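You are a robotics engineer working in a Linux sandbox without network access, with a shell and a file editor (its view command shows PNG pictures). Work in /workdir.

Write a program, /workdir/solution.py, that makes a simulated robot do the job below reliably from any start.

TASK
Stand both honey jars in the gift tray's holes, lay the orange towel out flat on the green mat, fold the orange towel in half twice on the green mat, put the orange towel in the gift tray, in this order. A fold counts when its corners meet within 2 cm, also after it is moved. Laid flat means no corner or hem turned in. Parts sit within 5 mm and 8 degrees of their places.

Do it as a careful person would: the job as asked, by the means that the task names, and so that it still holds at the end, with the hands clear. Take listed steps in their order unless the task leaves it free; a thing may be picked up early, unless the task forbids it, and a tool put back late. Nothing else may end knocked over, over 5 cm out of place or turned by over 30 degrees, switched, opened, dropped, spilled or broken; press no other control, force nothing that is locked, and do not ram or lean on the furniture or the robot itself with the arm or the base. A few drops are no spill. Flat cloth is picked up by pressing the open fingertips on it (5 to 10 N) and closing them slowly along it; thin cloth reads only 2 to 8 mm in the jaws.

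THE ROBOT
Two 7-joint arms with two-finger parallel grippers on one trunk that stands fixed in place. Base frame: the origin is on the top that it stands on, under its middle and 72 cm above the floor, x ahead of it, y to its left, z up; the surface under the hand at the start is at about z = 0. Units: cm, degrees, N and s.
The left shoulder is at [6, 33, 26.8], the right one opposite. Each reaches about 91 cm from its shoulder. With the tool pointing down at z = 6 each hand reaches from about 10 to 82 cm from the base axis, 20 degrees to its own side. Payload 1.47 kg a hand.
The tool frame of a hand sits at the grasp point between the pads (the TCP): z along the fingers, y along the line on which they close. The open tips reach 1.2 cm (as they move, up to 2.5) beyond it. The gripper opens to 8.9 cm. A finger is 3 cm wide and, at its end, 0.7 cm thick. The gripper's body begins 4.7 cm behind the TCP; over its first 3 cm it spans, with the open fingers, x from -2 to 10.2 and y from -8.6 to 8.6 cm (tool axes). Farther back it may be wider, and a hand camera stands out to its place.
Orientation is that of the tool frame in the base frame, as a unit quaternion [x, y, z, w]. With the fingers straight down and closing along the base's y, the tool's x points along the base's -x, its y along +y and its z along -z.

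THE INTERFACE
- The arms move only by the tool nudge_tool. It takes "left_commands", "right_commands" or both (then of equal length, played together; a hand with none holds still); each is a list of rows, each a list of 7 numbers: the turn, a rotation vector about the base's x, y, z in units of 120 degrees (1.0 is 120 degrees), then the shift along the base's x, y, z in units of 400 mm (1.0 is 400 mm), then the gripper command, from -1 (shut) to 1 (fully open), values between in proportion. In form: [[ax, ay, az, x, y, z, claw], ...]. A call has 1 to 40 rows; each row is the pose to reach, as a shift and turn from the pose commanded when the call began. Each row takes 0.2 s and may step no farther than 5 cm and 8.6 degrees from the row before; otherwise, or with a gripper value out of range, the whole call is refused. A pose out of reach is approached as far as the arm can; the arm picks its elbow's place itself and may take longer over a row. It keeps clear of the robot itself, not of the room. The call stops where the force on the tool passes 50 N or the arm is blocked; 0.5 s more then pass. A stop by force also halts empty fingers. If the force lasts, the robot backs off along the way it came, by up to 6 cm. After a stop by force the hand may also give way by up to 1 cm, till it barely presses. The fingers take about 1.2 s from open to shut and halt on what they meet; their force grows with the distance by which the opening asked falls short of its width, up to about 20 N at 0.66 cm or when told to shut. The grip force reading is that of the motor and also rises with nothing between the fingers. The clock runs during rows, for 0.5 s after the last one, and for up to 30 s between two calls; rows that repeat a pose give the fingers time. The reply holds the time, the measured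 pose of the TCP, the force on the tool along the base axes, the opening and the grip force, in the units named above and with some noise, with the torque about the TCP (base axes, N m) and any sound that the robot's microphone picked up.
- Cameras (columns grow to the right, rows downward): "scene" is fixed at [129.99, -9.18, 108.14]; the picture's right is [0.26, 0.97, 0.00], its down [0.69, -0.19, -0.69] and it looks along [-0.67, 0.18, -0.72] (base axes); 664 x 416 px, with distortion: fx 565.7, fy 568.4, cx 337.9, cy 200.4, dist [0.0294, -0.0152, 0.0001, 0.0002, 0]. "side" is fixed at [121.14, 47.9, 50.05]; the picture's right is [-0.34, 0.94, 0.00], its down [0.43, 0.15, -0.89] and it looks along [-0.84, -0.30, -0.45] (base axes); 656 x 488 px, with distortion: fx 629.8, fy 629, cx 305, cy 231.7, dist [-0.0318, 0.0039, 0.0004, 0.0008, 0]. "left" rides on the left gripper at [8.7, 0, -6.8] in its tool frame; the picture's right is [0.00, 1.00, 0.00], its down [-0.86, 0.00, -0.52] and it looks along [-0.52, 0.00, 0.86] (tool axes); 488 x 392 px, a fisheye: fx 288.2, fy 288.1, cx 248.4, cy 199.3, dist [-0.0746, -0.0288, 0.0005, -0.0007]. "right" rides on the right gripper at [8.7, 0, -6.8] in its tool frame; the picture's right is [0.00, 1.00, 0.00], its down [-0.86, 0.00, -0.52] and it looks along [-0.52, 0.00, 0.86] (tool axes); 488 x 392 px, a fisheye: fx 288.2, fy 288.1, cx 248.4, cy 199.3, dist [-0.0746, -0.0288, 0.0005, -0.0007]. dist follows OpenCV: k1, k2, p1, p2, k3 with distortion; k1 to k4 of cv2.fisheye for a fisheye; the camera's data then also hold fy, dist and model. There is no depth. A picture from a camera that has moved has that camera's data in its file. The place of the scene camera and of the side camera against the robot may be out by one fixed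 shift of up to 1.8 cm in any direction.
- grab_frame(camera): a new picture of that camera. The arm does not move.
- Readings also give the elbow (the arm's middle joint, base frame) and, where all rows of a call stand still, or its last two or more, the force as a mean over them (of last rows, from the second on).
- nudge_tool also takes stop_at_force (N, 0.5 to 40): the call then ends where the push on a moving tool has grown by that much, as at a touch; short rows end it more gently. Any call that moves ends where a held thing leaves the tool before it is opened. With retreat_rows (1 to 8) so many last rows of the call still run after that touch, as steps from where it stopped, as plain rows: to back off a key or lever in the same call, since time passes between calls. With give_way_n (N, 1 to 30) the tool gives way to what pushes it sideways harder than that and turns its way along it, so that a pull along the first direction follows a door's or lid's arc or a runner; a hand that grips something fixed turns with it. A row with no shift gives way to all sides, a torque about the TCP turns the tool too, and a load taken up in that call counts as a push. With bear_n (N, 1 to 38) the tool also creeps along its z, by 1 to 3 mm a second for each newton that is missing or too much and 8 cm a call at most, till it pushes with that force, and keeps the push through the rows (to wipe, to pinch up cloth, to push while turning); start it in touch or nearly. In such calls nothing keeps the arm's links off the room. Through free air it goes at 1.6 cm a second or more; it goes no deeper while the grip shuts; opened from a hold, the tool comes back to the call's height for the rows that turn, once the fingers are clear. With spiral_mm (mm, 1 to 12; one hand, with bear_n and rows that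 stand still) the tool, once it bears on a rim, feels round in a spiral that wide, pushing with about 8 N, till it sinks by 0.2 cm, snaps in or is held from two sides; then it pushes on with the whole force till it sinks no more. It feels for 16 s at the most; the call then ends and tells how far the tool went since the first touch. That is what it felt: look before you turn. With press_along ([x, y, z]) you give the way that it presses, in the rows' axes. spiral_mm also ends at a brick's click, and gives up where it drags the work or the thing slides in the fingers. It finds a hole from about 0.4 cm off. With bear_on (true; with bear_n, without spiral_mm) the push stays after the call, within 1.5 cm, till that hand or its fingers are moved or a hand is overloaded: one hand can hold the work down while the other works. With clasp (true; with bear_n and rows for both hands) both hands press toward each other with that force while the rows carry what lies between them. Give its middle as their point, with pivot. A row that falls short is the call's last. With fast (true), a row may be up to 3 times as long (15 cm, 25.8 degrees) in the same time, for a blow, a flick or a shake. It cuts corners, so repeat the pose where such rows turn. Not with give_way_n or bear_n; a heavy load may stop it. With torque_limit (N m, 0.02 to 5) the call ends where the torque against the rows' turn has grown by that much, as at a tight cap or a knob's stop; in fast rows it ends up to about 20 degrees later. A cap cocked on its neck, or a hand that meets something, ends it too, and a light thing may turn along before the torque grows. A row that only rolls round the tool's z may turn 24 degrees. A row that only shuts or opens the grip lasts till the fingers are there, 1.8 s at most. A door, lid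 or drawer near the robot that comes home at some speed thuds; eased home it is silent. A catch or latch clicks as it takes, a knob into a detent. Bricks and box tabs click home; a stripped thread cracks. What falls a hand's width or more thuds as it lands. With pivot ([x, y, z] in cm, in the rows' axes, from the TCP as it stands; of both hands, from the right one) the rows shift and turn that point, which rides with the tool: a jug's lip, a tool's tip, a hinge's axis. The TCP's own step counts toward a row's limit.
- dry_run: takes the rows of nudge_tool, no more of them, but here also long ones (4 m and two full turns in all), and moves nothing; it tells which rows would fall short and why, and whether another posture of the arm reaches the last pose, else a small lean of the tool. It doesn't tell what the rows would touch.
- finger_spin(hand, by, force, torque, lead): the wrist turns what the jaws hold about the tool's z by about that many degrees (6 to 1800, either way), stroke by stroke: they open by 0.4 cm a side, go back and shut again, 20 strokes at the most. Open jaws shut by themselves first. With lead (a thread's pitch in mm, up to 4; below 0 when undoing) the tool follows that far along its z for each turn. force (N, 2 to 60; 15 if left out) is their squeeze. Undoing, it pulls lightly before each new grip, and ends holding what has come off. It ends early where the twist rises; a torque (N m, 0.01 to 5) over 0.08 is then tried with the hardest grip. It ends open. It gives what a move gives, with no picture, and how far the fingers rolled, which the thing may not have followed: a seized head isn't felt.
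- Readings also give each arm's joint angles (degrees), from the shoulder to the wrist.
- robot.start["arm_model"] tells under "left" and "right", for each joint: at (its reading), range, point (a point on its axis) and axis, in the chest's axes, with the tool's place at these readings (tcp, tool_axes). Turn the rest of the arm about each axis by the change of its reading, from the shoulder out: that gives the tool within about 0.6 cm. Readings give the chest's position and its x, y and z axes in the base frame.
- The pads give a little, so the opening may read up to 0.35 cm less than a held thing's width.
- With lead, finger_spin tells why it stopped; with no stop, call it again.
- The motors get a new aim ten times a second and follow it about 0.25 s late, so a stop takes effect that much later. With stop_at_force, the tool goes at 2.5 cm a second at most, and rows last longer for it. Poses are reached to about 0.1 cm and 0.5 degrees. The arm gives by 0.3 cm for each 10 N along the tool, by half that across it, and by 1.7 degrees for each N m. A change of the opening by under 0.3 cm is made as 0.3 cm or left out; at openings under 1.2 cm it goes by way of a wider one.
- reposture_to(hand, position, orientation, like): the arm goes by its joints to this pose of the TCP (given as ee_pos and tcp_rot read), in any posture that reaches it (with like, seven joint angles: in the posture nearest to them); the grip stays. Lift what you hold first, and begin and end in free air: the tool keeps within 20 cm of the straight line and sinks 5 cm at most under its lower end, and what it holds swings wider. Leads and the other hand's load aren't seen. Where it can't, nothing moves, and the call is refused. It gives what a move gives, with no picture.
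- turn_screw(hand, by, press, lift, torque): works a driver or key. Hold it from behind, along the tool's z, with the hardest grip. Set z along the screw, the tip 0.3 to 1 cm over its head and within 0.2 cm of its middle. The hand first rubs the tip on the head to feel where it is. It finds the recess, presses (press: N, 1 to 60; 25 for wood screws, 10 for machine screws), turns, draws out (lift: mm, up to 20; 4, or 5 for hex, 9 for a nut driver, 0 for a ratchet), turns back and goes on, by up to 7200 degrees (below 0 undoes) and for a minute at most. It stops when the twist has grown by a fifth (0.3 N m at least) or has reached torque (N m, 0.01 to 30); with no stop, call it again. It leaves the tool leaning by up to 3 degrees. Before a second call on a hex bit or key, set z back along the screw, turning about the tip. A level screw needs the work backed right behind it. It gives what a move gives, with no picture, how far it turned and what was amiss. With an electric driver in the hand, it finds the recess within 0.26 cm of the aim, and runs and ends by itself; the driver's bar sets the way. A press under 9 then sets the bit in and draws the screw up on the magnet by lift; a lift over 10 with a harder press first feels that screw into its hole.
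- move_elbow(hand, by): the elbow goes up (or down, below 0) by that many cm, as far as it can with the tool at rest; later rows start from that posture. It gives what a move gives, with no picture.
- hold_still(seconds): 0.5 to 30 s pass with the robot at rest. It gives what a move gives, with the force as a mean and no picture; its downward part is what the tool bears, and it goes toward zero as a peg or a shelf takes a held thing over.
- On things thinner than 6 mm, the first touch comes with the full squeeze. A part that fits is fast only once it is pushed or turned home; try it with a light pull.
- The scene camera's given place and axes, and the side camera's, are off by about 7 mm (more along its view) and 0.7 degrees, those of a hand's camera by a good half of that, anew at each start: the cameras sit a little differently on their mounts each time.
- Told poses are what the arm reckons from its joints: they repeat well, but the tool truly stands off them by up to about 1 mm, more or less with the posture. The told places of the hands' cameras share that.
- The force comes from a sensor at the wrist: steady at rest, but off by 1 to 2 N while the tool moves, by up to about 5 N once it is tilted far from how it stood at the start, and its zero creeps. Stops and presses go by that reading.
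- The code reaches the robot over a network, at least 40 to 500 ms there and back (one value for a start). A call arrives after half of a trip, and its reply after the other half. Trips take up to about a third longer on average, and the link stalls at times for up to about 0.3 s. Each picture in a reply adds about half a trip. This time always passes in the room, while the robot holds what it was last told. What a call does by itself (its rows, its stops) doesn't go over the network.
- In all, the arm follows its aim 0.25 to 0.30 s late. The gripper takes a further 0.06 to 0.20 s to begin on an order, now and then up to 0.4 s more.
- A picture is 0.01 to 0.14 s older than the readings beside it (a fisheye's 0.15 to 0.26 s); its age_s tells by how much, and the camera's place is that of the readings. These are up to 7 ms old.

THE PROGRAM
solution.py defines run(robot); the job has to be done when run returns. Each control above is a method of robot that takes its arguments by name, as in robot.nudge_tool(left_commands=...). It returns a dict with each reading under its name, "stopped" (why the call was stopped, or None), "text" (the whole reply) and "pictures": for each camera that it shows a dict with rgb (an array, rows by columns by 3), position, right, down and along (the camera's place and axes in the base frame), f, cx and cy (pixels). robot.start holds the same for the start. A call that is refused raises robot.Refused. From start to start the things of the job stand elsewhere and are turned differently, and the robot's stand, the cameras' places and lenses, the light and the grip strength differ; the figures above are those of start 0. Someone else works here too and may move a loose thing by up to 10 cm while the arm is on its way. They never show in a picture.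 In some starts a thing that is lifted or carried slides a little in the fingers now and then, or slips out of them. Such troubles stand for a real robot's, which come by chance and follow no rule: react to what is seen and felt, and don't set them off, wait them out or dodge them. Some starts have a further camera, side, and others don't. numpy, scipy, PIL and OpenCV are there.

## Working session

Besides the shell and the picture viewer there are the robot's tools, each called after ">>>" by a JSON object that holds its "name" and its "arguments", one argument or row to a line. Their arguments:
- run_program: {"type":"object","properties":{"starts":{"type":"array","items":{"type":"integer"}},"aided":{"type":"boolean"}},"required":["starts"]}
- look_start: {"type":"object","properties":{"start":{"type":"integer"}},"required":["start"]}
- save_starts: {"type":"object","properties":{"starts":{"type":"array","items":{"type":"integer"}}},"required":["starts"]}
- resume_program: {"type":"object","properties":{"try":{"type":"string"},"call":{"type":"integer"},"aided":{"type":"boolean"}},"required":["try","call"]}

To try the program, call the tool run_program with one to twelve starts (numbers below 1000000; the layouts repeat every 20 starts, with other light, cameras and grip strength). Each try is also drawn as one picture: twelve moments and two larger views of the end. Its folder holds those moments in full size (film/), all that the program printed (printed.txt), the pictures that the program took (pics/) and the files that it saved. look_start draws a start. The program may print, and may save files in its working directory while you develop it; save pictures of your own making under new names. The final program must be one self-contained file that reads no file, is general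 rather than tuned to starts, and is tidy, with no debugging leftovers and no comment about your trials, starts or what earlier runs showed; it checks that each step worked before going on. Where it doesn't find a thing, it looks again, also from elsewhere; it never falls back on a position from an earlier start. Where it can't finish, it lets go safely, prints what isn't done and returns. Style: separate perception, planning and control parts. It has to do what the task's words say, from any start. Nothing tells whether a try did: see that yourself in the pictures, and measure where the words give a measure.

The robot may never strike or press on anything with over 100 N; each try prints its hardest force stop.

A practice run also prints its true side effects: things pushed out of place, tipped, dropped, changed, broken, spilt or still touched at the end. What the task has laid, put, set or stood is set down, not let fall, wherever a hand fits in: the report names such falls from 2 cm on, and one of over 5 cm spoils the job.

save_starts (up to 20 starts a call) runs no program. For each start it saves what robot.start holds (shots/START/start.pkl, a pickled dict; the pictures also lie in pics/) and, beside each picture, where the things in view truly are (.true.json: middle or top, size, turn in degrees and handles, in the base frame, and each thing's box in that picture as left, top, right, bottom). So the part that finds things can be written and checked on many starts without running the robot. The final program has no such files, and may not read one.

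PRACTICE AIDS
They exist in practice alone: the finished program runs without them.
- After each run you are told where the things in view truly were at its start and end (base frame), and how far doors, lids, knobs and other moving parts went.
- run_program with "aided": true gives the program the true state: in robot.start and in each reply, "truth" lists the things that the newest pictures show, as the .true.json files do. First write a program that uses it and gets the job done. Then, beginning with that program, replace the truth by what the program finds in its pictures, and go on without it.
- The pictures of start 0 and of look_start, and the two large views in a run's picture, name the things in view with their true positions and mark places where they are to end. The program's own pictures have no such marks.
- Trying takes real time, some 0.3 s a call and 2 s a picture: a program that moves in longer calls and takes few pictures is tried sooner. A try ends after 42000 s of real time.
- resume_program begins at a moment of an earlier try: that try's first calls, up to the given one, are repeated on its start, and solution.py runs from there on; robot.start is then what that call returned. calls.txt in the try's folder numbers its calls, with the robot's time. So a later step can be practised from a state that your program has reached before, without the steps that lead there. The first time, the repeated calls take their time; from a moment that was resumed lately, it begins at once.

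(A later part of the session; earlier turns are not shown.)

```bash
cd /workdir && cat dev/sp.py && cat > dev/se.py <<'EOF'
import glob,json,sys,numpy as np
rows=[]
for run in sys.argv[1:]:
    for f in sorted(glob.glob(f'/workdir/runs/{run}_start*/data.jsonl')):
        D=[json.loads(l) for l in open(f)]
        cyc={}
        for d in D: cyc.setdefault(d['cycle'],[]).append(d)
        for c,L in cyc.items():
            R=[d for d in L if d['tag']=='rect' and abs(d['size'][1]-43)<2 and abs(d['size'][0]-31.5)<2]
            if not R: continue
            ok=any(d['tag']=='spread' for d in L)
            rows.append((ok,f.split('/')[-2],R[0]['t'],R[0]['R'],R[0]['flaw'],R[0]['open'],R[1] if len(R)>1 else None))
for ok,n,t,R,fl,o,R2 in sorted(rows,key=lambda r:(r[0],r[5])):
    print('OK ' if ok else 'bad',n[:3],n[9:],'%5.0f'%t,'turn %5.1f size %4.1f %4.1f skew %5.1f flaw %.1f o%.2f'%(R[2],R[3],R[4],R[5],fl,o), '| turn %5.1f %4.1f %4.1f flaw %.1f o%.2f'%(R2['R'][2],R2['R'][3],R2['R'][4],R2['flaw'],R2['open']) if R2 else '')
EOF
python3 dev/se.py 138 139 141
```

```text
"""sp.py RUN.. : one line per cycle, spreading part only"""
import subprocess,sys,re
for run in sys.argv[1:]:
    for l in subprocess.run(['python3','dev/s.py',run],capture_output=True,text=True).stdout.splitlines():
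        m=re.match(r'(\d+):',l)
        if m: s=m.group(1)
        l=re.split(r' sq-?\d',l)[0]+(' OK' if 'SPREAD' in l else '')
        l=re.sub(r'^.*?(?= t\d+| w\d+)','',l,count=1); l=re.sub(r' t\d+| R[lr]| keep|stop\(.*?\)@\d+|\[3\d\.\dx|END.*','',l); l=re.sub(r'@\d+\]',']',l)
        l=l.replace('!!gather:the fingers are empty','E').replace('!!spread:does not lie flat','NF').replace('!!take_long_hem:hold a long hem','NH').replace('!!spread:did not open out','NO')
        l=re.sub(r'E@\d+','E',l); print(s,re.sub(r' +',' ',re.sub(r' w[\d/]+','',l)))
bad 141 227  1214 turn  23.2 size 14.9 43.0 skew -21.6 flaw 7.4 o0.47 | turn  10.5 20.9 36.9 flaw 10.4 o0.49
bad 141 206  1338 turn -18.3 size 19.4 30.4 skew  -5.8 flaw 1.8 o0.48 
bad 138 187   396 turn  17.5 size 23.5 30.3 skew  21.8 flaw 2.3 o0.52 
bad 138 187   690 turn -30.0 size  2.0 43.0 skew  -0.0 flaw 17.1 o0.53 | turn  -0.7 22.9 41.0 flaw 4.5 o0.70
bad 138 180   519 turn   8.2 size 20.4 38.7 skew   4.0 flaw 1.7 o0.62 | turn   0.7 31.6 42.7 flaw 3.0 o0.97
bad 141 227  1453 turn  12.1 size 31.5 43.0 skew   4.5 flaw 1.1 o0.63 | turn  28.2 31.5 43.1 flaw 1.3 o0.78
bad 141 229   336 turn -17.4 size 23.5 40.0 skew  -6.1 flaw 2.7 o0.63 | turn  -1.1 31.1 39.9 flaw 2.1 o0.90
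bad 138 191   797 turn  11.7 size 21.5 32.3 skew -14.2 flaw 1.8 o0.64 
bad 141 206  1032 turn   0.2 size 31.5 35.1 skew  -6.2 flaw 2.0 o0.65 
bad 141 237   312 turn  16.0 size 31.5 43.0 skew -19.0 flaw 0.3 o0.65 | turn  11.2 31.5 36.5 flaw 2.5 o0.82
bad 138 184   258 turn  -6.0 size 31.5 34.0 skew  -5.2 flaw 2.3 o0.67 
bad 138 180   256 turn -12.5 size 31.5 40.5 skew  -5.7 flaw 0.9 o0.68 | turn   1.9 31.6 42.1 flaw 2.4 o0.96
bad 139 216   277 turn -15.7 size 31.5 43.0 skew  -0.2 flaw 1.3 o0.74 | turn  -7.3 31.5 40.0 flaw 2.8 o0.86
bad 141 212   878 turn  -2.4 size 31.5 42.0 skew  -2.4 flaw 1.3 o0.74 | turn  -0.2 28.8 43.0 flaw 1.0 o0.89
bad 139 216  1520 turn -11.9 size 31.5 43.0 skew   2.8 flaw 0.7 o0.76 | turn  -8.4 31.2 43.0 flaw 0.6 o0.96
bad 139 216   453 turn   3.8 size 31.5 43.0 skew   1.0 flaw 3.1 o0.77 | turn  -3.6 31.2 43.0 flaw 3.1 o0.97
bad 138 184   483 turn   6.0 size 31.5 38.2 skew  -5.3 flaw 1.8 o0.78 | turn   2.8 31.6 39.1 flaw 1.9 o0.90
bad 139 207   285 turn -11.9 size 22.1 43.0 skew  -0.1 flaw 2.0 o0.78 | turn  -4.3 31.3 43.1 flaw 3.4 o0.95
bad 139 216   878 turn  -9.6 size 22.3 43.0 skew   0.2 flaw 0.6 o0.80 | turn  -5.8 31.3 43.0 flaw 1.3 o0.96
bad 141 237   852 turn  -1.7 size 21.2 43.0 skew   0.8 flaw 1.2 o0.80 | turn  -4.8 31.2 43.1 flaw 1.3 o0.97
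bad 141 237  1136 turn  -2.1 size 31.5 43.0 skew  -1.1 flaw 0.6 o0.83 | turn  -4.9 31.1 42.9 flaw 2.6 o0.96
bad 141 237  1351 turn  -1.5 size 21.8 43.0 skew  -0.3 flaw 1.3 o0.84 | turn  -4.2 31.5 43.3 flaw 1.2 o0.97
bad 139 209  1175 turn   4.5 size 31.5 41.9 skew  -1.7 flaw 2.1 o0.85 | turn   1.0 31.6 43.2 flaw 2.0 o0.98
bad 139 209  1509 turn  -3.0 size 31.5 42.3 skew   1.6 flaw 1.4 o0.85 | turn   0.1 31.6 43.2 flaw 1.9 o0.98
bad 139 213   858 turn  -2.6 size 31.5 42.8 skew   0.0 flaw 0.8 o0.88 | turn  -0.2 31.7 43.2 flaw 0.9 o1.00
bad 139 216  1728 turn  -9.6 size 25.6 43.0 skew   2.8 flaw 0.6 o0.88 | turn  -7.5 31.2 43.0 flaw 1.2 o0.97
bad 141 215   375 turn  -1.9 size 31.5 42.7 skew  -1.4 flaw 2.3 o0.88 | turn   1.2 31.6 43.1 flaw 1.1 o0.99
bad 141 227  1035 turn  -2.0 size 22.9 43.0 skew   1.9 flaw 2.6 o0.88 | turn  -6.8 31.4 43.2 flaw 2.7 o0.97
bad 141 210   318 turn  -0.1 size 31.5 42.7 skew  -2.0 flaw 1.4 o0.89 | turn  -1.6 31.3 43.3 flaw 1.9 o0.98
bad 141 236   588 turn   9.0 size 22.6 43.0 skew  -9.2 flaw 1.6 o0.89 | turn  -4.2 31.3 43.3 flaw 4.6 o0.95
bad 141 206   451 turn  -0.5 size 31.5 42.8 skew   0.3 flaw 1.3 o0.90 | turn  -0.1 31.6 43.1 flaw 1.4 o0.98
OK  141 204  1498 turn -10.6 size 31.5 39.4 skew  -4.6 flaw 2.0 o0.63 | turn  -0.5 31.6 42.6 flaw 0.6 o0.97
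OK  141 208   700 turn  -0.1 size 23.6 40.8 skew  10.3 flaw 1.5 o0.71 | turn  -1.7 31.7 42.9 flaw 0.7 o0.98
OK  138 183   768 turn   6.7 size 31.5 42.3 skew   3.9 flaw 1.1 o0.75 | turn  -0.6 31.6 43.1 flaw 0.7 o1.00
OK  139 213  1681 turn  -8.8 size 31.5 42.8 skew  -1.8 flaw 1.0 o0.75 | turn   0.4 31.5 43.2 flaw 0.7 o0.99
OK  139 209   343 turn  -0.8 size 31.5 41.8 skew  -0.8 flaw 1.0 o0.77 | turn   1.9 31.6 43.0 flaw 1.5 o0.99
OK  138 180   763 turn  -9.1 size 23.5 42.3 skew  -0.9 flaw 1.1 o0.78 | turn   0.7 31.6 42.9 flaw 1.7 o0.98
OK  141 227   382 turn -14.9 size 31.5 43.0 skew   2.6 flaw 1.1 o0.79 | turn  -5.4 31.4 42.8 flaw 1.0 o0.97
OK  139 202   579 turn   1.1 size 20.3 42.1 skew  -0.6 flaw 1.4 o0.80 | turn  -1.2 31.6 43.0 flaw 0.8 o0.99
OK  139 209  1796 turn   3.2 size 31.5 42.1 skew  -4.0 flaw 1.1 o0.81 | turn   2.2 31.6 43.1 flaw 1.4 o0.99
OK  139 213   255 turn  -7.0 size 31.5 42.7 skew  -3.6 flaw 0.6 o0.81 | turn   0.8 31.4 43.0 flaw 0.6 o0.97
OK  141 218   353 turn  -5.4 size 31.5 42.6 skew  -3.4 flaw 1.7 o0.81 | turn  -3.8 31.2 43.3 flaw 0.7 o0.98
OK  138 190   463 turn  -5.1 size 31.5 42.5 skew  -1.9 flaw 2.5 o0.82 | turn   1.1 31.6 43.1 flaw 0.7 o0.99
OK  138 196   294 turn  -4.9 size 31.5 43.0 skew  -0.8 flaw 0.4 o0.82 | turn  -4.0 31.3 43.1 flaw 0.6 o0.98
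OK  139 217   304 turn  -4.5 size 31.5 43.0 skew  -0.3 flaw 1.5 o0.83 | turn  -4.3 31.2 43.0 flaw 0.6 o0.97
OK  139 207   501 turn  -1.6 size 22.4 43.0 skew   0.3 flaw 1.0 o0.85 | turn  -6.2 31.4 42.6 flaw 0.5 o0.97
OK  141 210   593 turn  -1.2 size 31.5 43.1 skew  -0.4 flaw 1.0 o0.85 | turn   0.9 31.7 43.3 flaw 1.1 o0.99
OK  141 210  1334 turn  -1.9 size 31.5 42.9 skew  -0.8 flaw 0.8 o0.85 | turn   1.2 31.6 43.1 flaw 0.8 o0.98
OK  141 212  1059 turn  -1.0 size 31.5 43.0 skew  -0.5 flaw 0.9 o0.85 | turn   0.7 31.8 43.4 flaw 0.9 o0.99
OK  138 191   343 turn  -1.9 size 31.5 42.5 skew  -2.5 flaw 2.1 o0.86 | turn   1.6 31.4 43.0 flaw 0.5 o0.98
OK  139 205   295 turn  -1.5 size 31.5 42.4 skew  -0.2 flaw 0.8 o0.86 | turn  -0.1 31.7 43.2 flaw 0.6 o0.99
OK  139 219   274 turn  -1.3 size 22.1 42.3 skew   1.9 flaw 0.9 o0.86 | turn  -1.4 31.6 43.0 flaw 0.5 o0.99
OK  141 204   856 turn  -4.2 size 31.5 43.2 skew   0.1 flaw 0.5 o0.86 | turn   0.1 31.7 43.4 flaw 0.8 o0.99
OK  141 212   250 turn  -0.3 size 31.5 42.6 skew  -2.3 flaw 1.4 o0.86 | turn   0.7 31.8 43.2 flaw 0.8 o0.99
OK  141 236   768 turn  -1.4 size 22.5 43.0 skew  -0.2 flaw 0.3 o0.86 | turn  -5.6 31.4 43.2 flaw 0.8 o0.98
OK  138 183   289 turn  -1.7 size 31.5 42.6 skew  -2.9 flaw 0.8 o0.87 | turn   1.9 31.5 43.0 flaw 0.6 o0.99
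OK  138 184   649 turn  -2.5 size 31.5 42.6 skew  -1.4 flaw 1.0 o0.87 | turn   0.4 31.5 43.0 flaw 1.9 o0.97
OK  139 200   314 turn  -2.4 size 31.5 42.4 skew  -2.3 flaw 1.0 o0.87 | turn   1.9 31.5 43.1 flaw 0.4 o0.99
OK  139 213  1075 turn  -1.8 size 31.5 43.2 skew  -0.7 flaw 0.5 o0.87 | turn   0.6 31.6 43.0 flaw 1.4 o0.99
OK  141 204   347 turn  -2.5 size 31.5 42.6 skew  -0.8 flaw 0.9 o0.87 | turn   1.0 31.6 43.2 flaw 1.0 o1.00
OK  141 215   612 turn  -3.9 size 31.5 43.1 skew  -0.3 flaw 0.6 o0.87 | turn   1.4 31.4 43.1 flaw 0.8 o0.98
OK  138 181   339 turn   0.2 size 31.5 42.7 skew  -2.0 flaw 0.6 o0.88 | turn   1.0 31.7 43.1 flaw 0.8 o0.99
OK  138 197   289 turn  -1.9 size 31.5 43.0 skew  -2.3 flaw 0.3 o0.88 | turn  -3.5 31.3 43.0 flaw 0.8 o0.98
OK  141 229   505 turn   1.4 size 21.6 42.3 skew  -1.3 flaw 1.3 o0.89 | turn   1.7 31.5 43.1 flaw 1.1 o0.98
OK  138 186   281 turn   1.3 size 31.5 41.9 skew  -0.1 flaw 0.6 o0.90 | turn   0.8 31.7 43.3 flaw 0.6 o1.00
OK  138 194   276 turn   0.9 size 31.5 43.0 skew  -1.8 flaw 0.7 o0.90 | turn   0.9 31.7 43.3 flaw 0.5 o0.98
OK  141 203   280 turn   0.8 size 31.5 42.6 skew  -1.2 flaw 0.6 o0.90 | turn   0.9 31.6 43.1 flaw 0.6 o0.99
OK  141 208   260 turn   1.0 size 31.5 42.6 skew  -1.8 flaw 0.6 o0.90 | turn   1.0 31.6 43.1 flaw 0.6 o0.98
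OK  138 198   310 turn   0.8 size 31.5 42.8 skew  -2.2 flaw 1.1 o0.91 | turn   1.6 31.7 43.2 flaw 0.6 o0.99
OK  139 201   296 turn   1.4 size 31.5 42.7 skew  -0.8 flaw 0.6 o0.92 | turn   1.0 31.5 43.1 flaw 0.6 o0.99
OK  139 211   535 turn   1.2 size 31.5 42.8 skew  -0.2 flaw 0.6 o0.92 | turn   0.4 31.6 43.2 flaw 0.6 o0.99
OK  139 214   261 turn   1.8 size 31.5 42.8 skew  -0.9 flaw 0.5 o0.93 | turn   0.8 31.7 43.3 flaw 0.5 o0.98
```

```bash
cd /workdir && cat dev/ms.py; python3 dev/ms.py 141 210 215 237 206 | cut -c1-230; python3 dev/ms.py 139 213 216 209| cut -c1-230
```

```text
"""ms.py RUN start.. : measured missing (nr, fr, fl, nl) against the true corner offset"""
exec(open('/workdir/dev/lib.py').read())
for s in sys.argv[2:]:
    for r in map(json.loads,open(f'/workdir/runs/{sys.argv[1]}_start{s}/data.jsonl')):
        if r['tag']=='rect' and np.prod(r['size'])>1000 and r['open']>.93:
            R=Rectangle(np.array(r['R'][:2]),r['R'][2],np.array(r['R'][3:5]),r['R'][5]); C=np.array(r['C'])
            o=[np.linalg.norm(C[:,:2]-c,axis=1).argmin() for c in R.corners()]
            print(s,int(r['t']),'f%.1f'%r['flaw'],*['%.1f/%.1f^%.1f'%(m,np.linalg.norm(C[i,:2]-c),C[i,2]) for m,i,c in zip(r['miss'],o,R.corners())])
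210 348 f1.9 0.1/0.0^0.1 0.7/0.8^0.1 1.1/1.6^1.8 1.5/2.4^0.1
210 414 f1.0 0.1/0.1^0.1 0.1/0.3^0.1 0.5/0.8^0.7 1.3/2.1^0.1
210 434 f0.9 0.2/0.2^0.1 0.1/0.2^0.1 0.4/0.7^0.7 1.1/2.1^0.1
210 453 f1.0 0.1/0.1^0.1 0.1/0.1^0.1 0.3/0.7^0.6 1.2/2.2^0.1
210 621 f1.1 1.3/2.2^0.9 0.5/0.5^0.1 1.1/2.2^2.2 0.2/0.2^0.7
210 659 f0.4 0.0/0.6^1.1 0.5/0.4^0.1 0.1/0.3^1.2 0.2/0.1^0.6
210 676 f0.3 0.2/0.3^1.1 0.4/0.3^0.1 0.2/0.1^1.2 0.1/0.2^0.5
210 1362 f0.8 1.0/1.2^0.5 0.3/0.3^0.3 0.7/1.1^1.2 0.1/0.0^0.3
210 1401 f0.3 0.2/0.4^0.5 0.3/0.4^0.3 0.2/0.5^0.6 0.2/0.1^0.2
210 1417 f0.3 0.0/0.3^0.5 0.3/0.2^0.3 0.1/0.2^0.7 0.0/0.1^0.1
215 404 f1.1 0.2/0.5^0.1 1.2/2.5^0.1 0.4/0.4^0.1 0.3/0.4^0.1
215 426 f0.9 0.4/0.3^0.1 1.2/2.3^0.1 0.4/0.4^0.1 0.3/0.5^0.1
215 447 f0.9 0.4/0.4^0.1 1.1/2.3^0.1 0.4/0.4^0.1 0.4/0.5^0.1
215 467 f0.9 0.4/0.3^0.1 1.1/2.4^0.1 0.4/0.4^0.1 0.4/0.5^0.1
215 641 f0.8 0.7/0.6^0.1 0.6/0.5^0.1 1.1/2.6^1.2 0.1/0.4^0.1
215 696 f0.3 0.2/0.2^0.1 0.3/0.2^0.1 0.2/1.3^1.6 0.1/0.1^0.1
215 713 f0.3 0.1/0.2^0.1 0.3/0.1^0.1 0.2/1.2^1.6 0.1/0.2^0.2
237 887 f1.3 0.0/0.1^0.3 1.7/2.0^0.1 1.7/0.6^0.1 1.6/1.7^0.1
237 938 f1.3 0.1/0.1^0.3 1.2/2.2^0.1 1.3/0.2^0.1 1.6/1.7^0.1
237 962 f1.3 0.1/0.1^0.2 1.2/2.3^0.1 1.5/0.1^0.1 1.7/1.7^0.1
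237 985 f1.3 0.1/0.1^0.2 1.4/2.6^0.1 1.4/0.3^0.1 1.7/1.8^0.1
237 1168 f2.6 3.3/3.8^1.0 0.5/0.3^0.1 2.1/2.4^1.4 0.1/0.7^0.9
237 1193 f2.4 3.2/3.6^0.8 0.5/0.4^0.1 1.3/0.8^1.3 0.2/0.3^0.9
237 1384 f1.2 0.7/0.6^0.1 1.2/2.3^0.1 2.3/1.4^1.3 1.7/3.1^0.1
237 1427 f1.2 0.7/0.7^0.1 1.3/2.4^0.1 1.6/0.5^0.6 1.7/3.1^0.1
237 1453 f1.3 0.6/0.6^0.1 1.0/2.2^0.1 1.5/0.4^0.6 1.6/2.9^0.1
237 1477 f1.3 0.6/0.7^0.1 1.1/2.3^0.1 1.3/0.2^0.6 1.6/2.9^0.1
206 482 f1.4 0.6/0.6^0.1 0.7/0.9^0.1 0.4/0.5^0.1 1.8/3.6^0.1
206 540 f1.5 0.3/0.3^0.1 0.1/0.4^0.2 0.5/0.6^0.1 2.0/3.9^0.1
206 564 f1.5 0.4/0.3^0.1 0.1/0.3^0.2 0.4/0.5^0.1 2.0/4.0^0.1
206 589 f1.5 0.3/0.3^0.1 0.1/0.3^0.2 0.4/0.5^0.1 1.9/3.9^0.1
213 283 f0.6 0.5/0.8^0.1 0.8/1.0^0.1 0.4/0.3^0.1 0.4/0.5^0.1
213 312 f0.5 0.6/0.9^0.1 0.2/0.2^0.1 0.5/0.2^0.1 0.4/0.4^0.1
213 329 f0.5 0.4/0.6^0.1 0.2/0.2^0.1 0.4/0.2^0.1 0.4/0.2^0.1
213 885 f0.9 0.2/0.3^0.1 0.7/0.9^0.1 0.2/0.1^0.1 1.1/0.9^0.1
213 922 f0.8 0.2/0.3^0.1 0.1/0.4^0.2 0.3/0.1^0.1 0.9/0.9^0.1
213 943 f1.1 0.2/0.3^0.1 0.2/0.3^0.1 0.2/0.1^0.1 1.2/1.3^0.1
213 1102 f1.4 0.7/1.2^1.2 0.3/0.8^0.6 2.1/3.2^2.4 0.1/0.3^0.1
213 1139 f0.5 0.4/0.5^0.6 0.3/0.8^0.5 0.1/0.6^1.6 0.1/0.4^0.1
213 1155 f0.3 0.1/0.4^0.5 0.1/0.7^0.7 0.3/0.4^1.7 0.1/0.3^0.2
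213 1711 f0.7 0.7/0.8^0.1 0.5/0.6^0.1 0.8/0.9^0.2 0.1/0.3^1.3
213 1755 f0.5 0.4/0.5^0.1 0.4/0.5^0.1 0.5/0.6^0.1 0.1/0.3^1.3
213 1772 f0.3 0.2/0.5^0.1 0.3/0.5^0.1 0.3/0.4^0.1 0.2/0.4^1.5
216 485 f3.1 0.8/0.8^0.9 0.3/1.2^1.8 1.9/0.9^0.1 3.5/6.6^0.1
216 507 f3.1 0.6/0.8^0.8 0.4/1.1^1.8 0.8/0.8^0.1 3.6/6.6^0.1
216 908 f1.3 0.9/2.0^2.0 0.1/0.5^0.9 2.8/2.5^0.9 0.5/0.9^1.0
216 931 f0.8 1.1/2.2^2.1 0.1/0.5^0.9 2.7/0.7^0.1 0.4/0.9^1.1
216 954 f0.8 1.1/2.2^2.1 0.1/0.5^0.9 2.7/0.5^0.1 0.5/0.9^1.0
216 1550 f0.6 0.4/1.1^1.5 0.7/0.6^0.1 2.3/1.4^0.1 0.7/0.8^0.1
216 1572 f0.5 0.6/1.2^1.5 0.4/0.5^0.1 2.1/0.7^0.1 0.6/0.7^0.1
216 1594 f0.5 0.6/1.2^1.5 0.4/0.6^0.1 2.1/0.4^0.1 0.6/0.7^0.1
216 1757 f1.2 1.4/1.6^0.1 0.3/0.3^1.0 2.2/1.2^0.4 0.6/0.7^0.1
216 1779 f1.4 1.5/1.7^0.1 0.2/0.2^1.0 1.9/0.5^0.6 0.5/0.6^0.1
216 1802 f1.3 1.5/1.7^0.1 0.2/0.2^1.0 1.9/0.4^0.6 0.5/0.6^0.1
209 374 f1.5 0.4/0.5^0.5 2.1/3.8^3.2 0.3/0.7^0.7 0.2/0.5^0.1
209 399 f0.9 0.4/0.6^0.5 0.1/0.7^1.2 0.3/0.6^0.7 0.3/0.7^0.1
209 418 f0.7 0.2/0.4^0.5 0.1/0.6^1.4 0.1/0.4^0.7 0.5/0.7^0.1
209 1206 f2.0 0.3/0.7^1.3 1.0/1.2^0.2 0.4/0.7^0.1 2.6/5.0^2.8
209 1249 f1.2 0.3/0.8^1.4 0.1/0.3^0.3 0.5/0.8^0.1 1.1/2.5^2.4
209 1275 f1.3 0.4/0.8^1.2 0.1/0.4^0.3 0.5/0.8^0.1 1.2/2.6^2.3
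209 1538 f1.9 2.4/4.0^0.1 0.2/0.5^0.1 0.6/1.1^0.2 0.3/0.4^0.4
209 1579 f1.1 1.3/2.5^0.1 0.2/0.6^0.1 0.3/0.6^0.1 0.3/0.4^0.4
209 1603 f1.2 1.5/2.5^0.1 0.1/0.6^0.1 0.1/0.5^0.3 0.3/0.6^0.5
209 1825 f1.4 0.4/0.4^0.8 0.9/1.3^0.4 0.3/0.7^0.4 1.7/4.0^1.8
209 1867 f1.2 0.5/0.7^0.8 0.4/1.0^0.3 0.3/0.8^0.4 1.2/3.0^2.0
209 1892 f0.7 0.4/0.5^0.8 0.4/0.9^0.3 0.3/0.7^0.4 0.7/2.4^2.1
209 1912 f0.6 0.2/0.3^0.8 0.4/0.7^0.2 0.2/0.6^0.4 0.7/2.3^2.2
```

```bash
cd /workdir && cat dev/lm.py; python3 dev/lm.py 138 139 141 | cut -c1-200
```

```text
"""lm.py RUN.. : tries at lifting the middle line"""
exec(open('/workdir/dev/lib.py').read())
import re
for run in sys.argv[1:]:
  for f in sorted(glob.glob(f'/workdir/runs/{run}_start*/log.txt')):
    sides=[]; n=0
    for l in open(f):
        w=l.split()
        if len(w)<2: continue
        if w[1]=='spread': print('\n'+f.split('start')[1][:3],w[0][:-2].rjust(4),end=' '); n=0
        if w[1]=='gather' or w[1]=='!!': sides=[]
        if w[1]=='sides': sides.append(','.join(re.findall(r'-?\d+\.?\d*',l.split('sides')[1])))
        if w[1]=='lift_middle' and (n or w[2]!='True'): print(('F1' if not n else '')+w[2][0],'/'.join(re.findall(r' w(-?[\d.]+)',l)),'<%s>'%' '.join(sides),end=' | ')
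        if w[1]=='fold': n+=1
        if w[1]=='!!' and w[2] in('fold','smooth_middle','fold_twice'): print('!!',w[2],end=' ')

180  871 F 0.36/0.36 <12.6,12.4 13.7,11.4> | F 0.41/1.16 <13.4,11.7 12.8,13.4> | F 0.41/1.21 <13.5,11.6 12.8,13.3> | !! fold 
181  436 F 0.36/0.60 <14.1,12.1 12.1,13.> | F 0.44/1.12 <11.7,10.7 13.2,12.5> | T 0.60/0.39 <12.7,12.4 11.7,12.8> | !! fold_twice 
183  371 F 0.48/1.15 <13.8,12.7 14.,12.6> | F 0.43/1.20 <13.2,12.1 14.,13.4> | F 0.36/1.20 <13.2,11.7 14.,13.8> | !! fold 
183  822 F 0.36/1.15 <13.1,11.3 13.5,12.7> | F 0.41/1.20 <12.7,11.1 12.6,12.5> | T 0.43/0.43 <12.5,12.7 12.5,12.6> | !! fold_twice 
184  731 F 0.52/0.40 <13.2,12.6 12.9,13.8> | T 0.36/0.48 <13.,12.5 12.8,12.1> | !! fold_twice 
186  362 T 0.43/0.47 <12.8,13. 12.9,12.6> | 
190  528 T 0.39/0.48 <12.8,12.5 12.9,12.8> | 
191  425 F 0.53/0.44 <12.7,12.4 11.2,13.3> | F 0.59/0.36 <12.7,12.6 11.2,13.2> | F 0.44/1.16 <11.7,12.2 13.4,12.9> | !! fold 
194  354 T 0.34/0.46 <13.,13. 12.9,12.6> | 
196  387 T 0.36/0.52 <13.1,12.2 12.8,12.1> | 
197  363 T 0.35/0.53 <12.8,12.5 13.1,12.2> | 
198  409 T 0.35/0.49 <13.,12.5 13.6,12.9> | 
200  406 T 0.47/0.47 <12.9,12.8 12.9,12.8> | 
201  373 T 0.44/0.44 <12.8,12.4 12.6,12.3> | 
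202  660 T 0.45/0.35 <12.,10.8 12.4,12.5> | 
205  346 T 0.36/0.47 <12.7,11.7 12.6,12.7> | 
207  558 T 0.36/0.48 <12.6,12.4 12.5,13.5> | 
209  418 T 0.36/0.48 <13.,12.7 12.7,12.8> | 
209 1912 T 0.36/0.44 <13.1,12.5 13.1,12.4> | 
211  612 T 0.40/0.47 <12.9,12.5 12.9,12.6> | 
213  329 T 0.48/0.45 <12.4,12.2 12.7,12.7> | 
213 1155 F 0.59/0.25 <11.9,13.2 12.,14.2> | F 0.59/1.04 <11.5,14.3 12.,13.3> | F 0.64/1.12 <11.5,13.5 12.2,13.6> | !! fold 
213 1772 F 0.39/0.45 <11.2,12.2 11.9,13.6> | T 0.39/0.48 <11.3,12.5 12.4,11.9> | !! fold_twice 
214  337 T 0.43/0.49 <13.2,12.2 13.2,13.> | 
217  420 T 0.36/0.64 <12.7,12.2 13.1,13.3> | 
219  303 T 0.45/0.53 <12.7,12.4 12.1,12.8> | 
203  375 T 0.40/0.53 <13.,12.8 12.9,12.9> | 
204  413 F 0.36/0.36 <12.6,12.3 13.7,11.9> | F 0.61/1.20 <14.1,12.7 13.8,14.5> | F 0.61/1.05 <13.8,12.2 12.4,13.3> | !! fold 
204  906 T 0.40/0.44 <12.8,12.9 12.4,12.4> | 
204 1569 T 0.36/0.44 <12.9,12.9 12.5,13.> | 
208  334 F 0.60/0.28 <13.1,12.5 13.3,13.> | F 0.40/1.24 <14.1,12.6 13.,13.7> | F 0.64/1.08 <14.7,12.8 14.4,14.3> | !! fold 
208  748 T 0.52/0.48 <13.4,12.4 12.5,13.> | 
210  676 F 0.43/0.24 <11.3,11.3 13.2,13.7> | F 0.41/0.41 <12.6,12.7 12.1,13.7> | T 0.55/0.41 <12.9,12.5 12.2,13.4> | !! fold_twice 
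210 1417 T 0.41/0.36 <12.8,12.5 12.8,13.2> | !! fold 
212  338 F 0.43/0.49 <14.,12.1 12.7,12.9> | F 0.40/0.49 <13.8,12.2 12.1,13.1> | F 0.40/1.25 <13.1,12.3 14.2,13.8> | !! fold 
212 1153 F 0.49/0.59 <12.1,12.5 12.7,13.7> | F 0.40/0.53 <13.6,12.3 11.9,13.6> | F 0.53/1.12 <12.3,12.6 12.3,14.> | !! fold 
215  713 T 0.41/0.44 <12.7,13. 12.7,12.7> | 
218  453 T 0.35/0.51 <12.9,12.3 12.8,12.1> | 
227  506 F 0.23/0.44 <13.2,12.5 14.,12.7> | F 0.44/1.20 <13.3,12.7 14.2,13.2> | F 0.44/1.23 <13.7,12.6 14.2,12.9> | !! fold 
229  576 T 0.40/0.44 <12.6,12.7 13.1,12.4> | 
236  824 T 0.40/0.60 <12.8,12.5 12.9,13.5> | 
```

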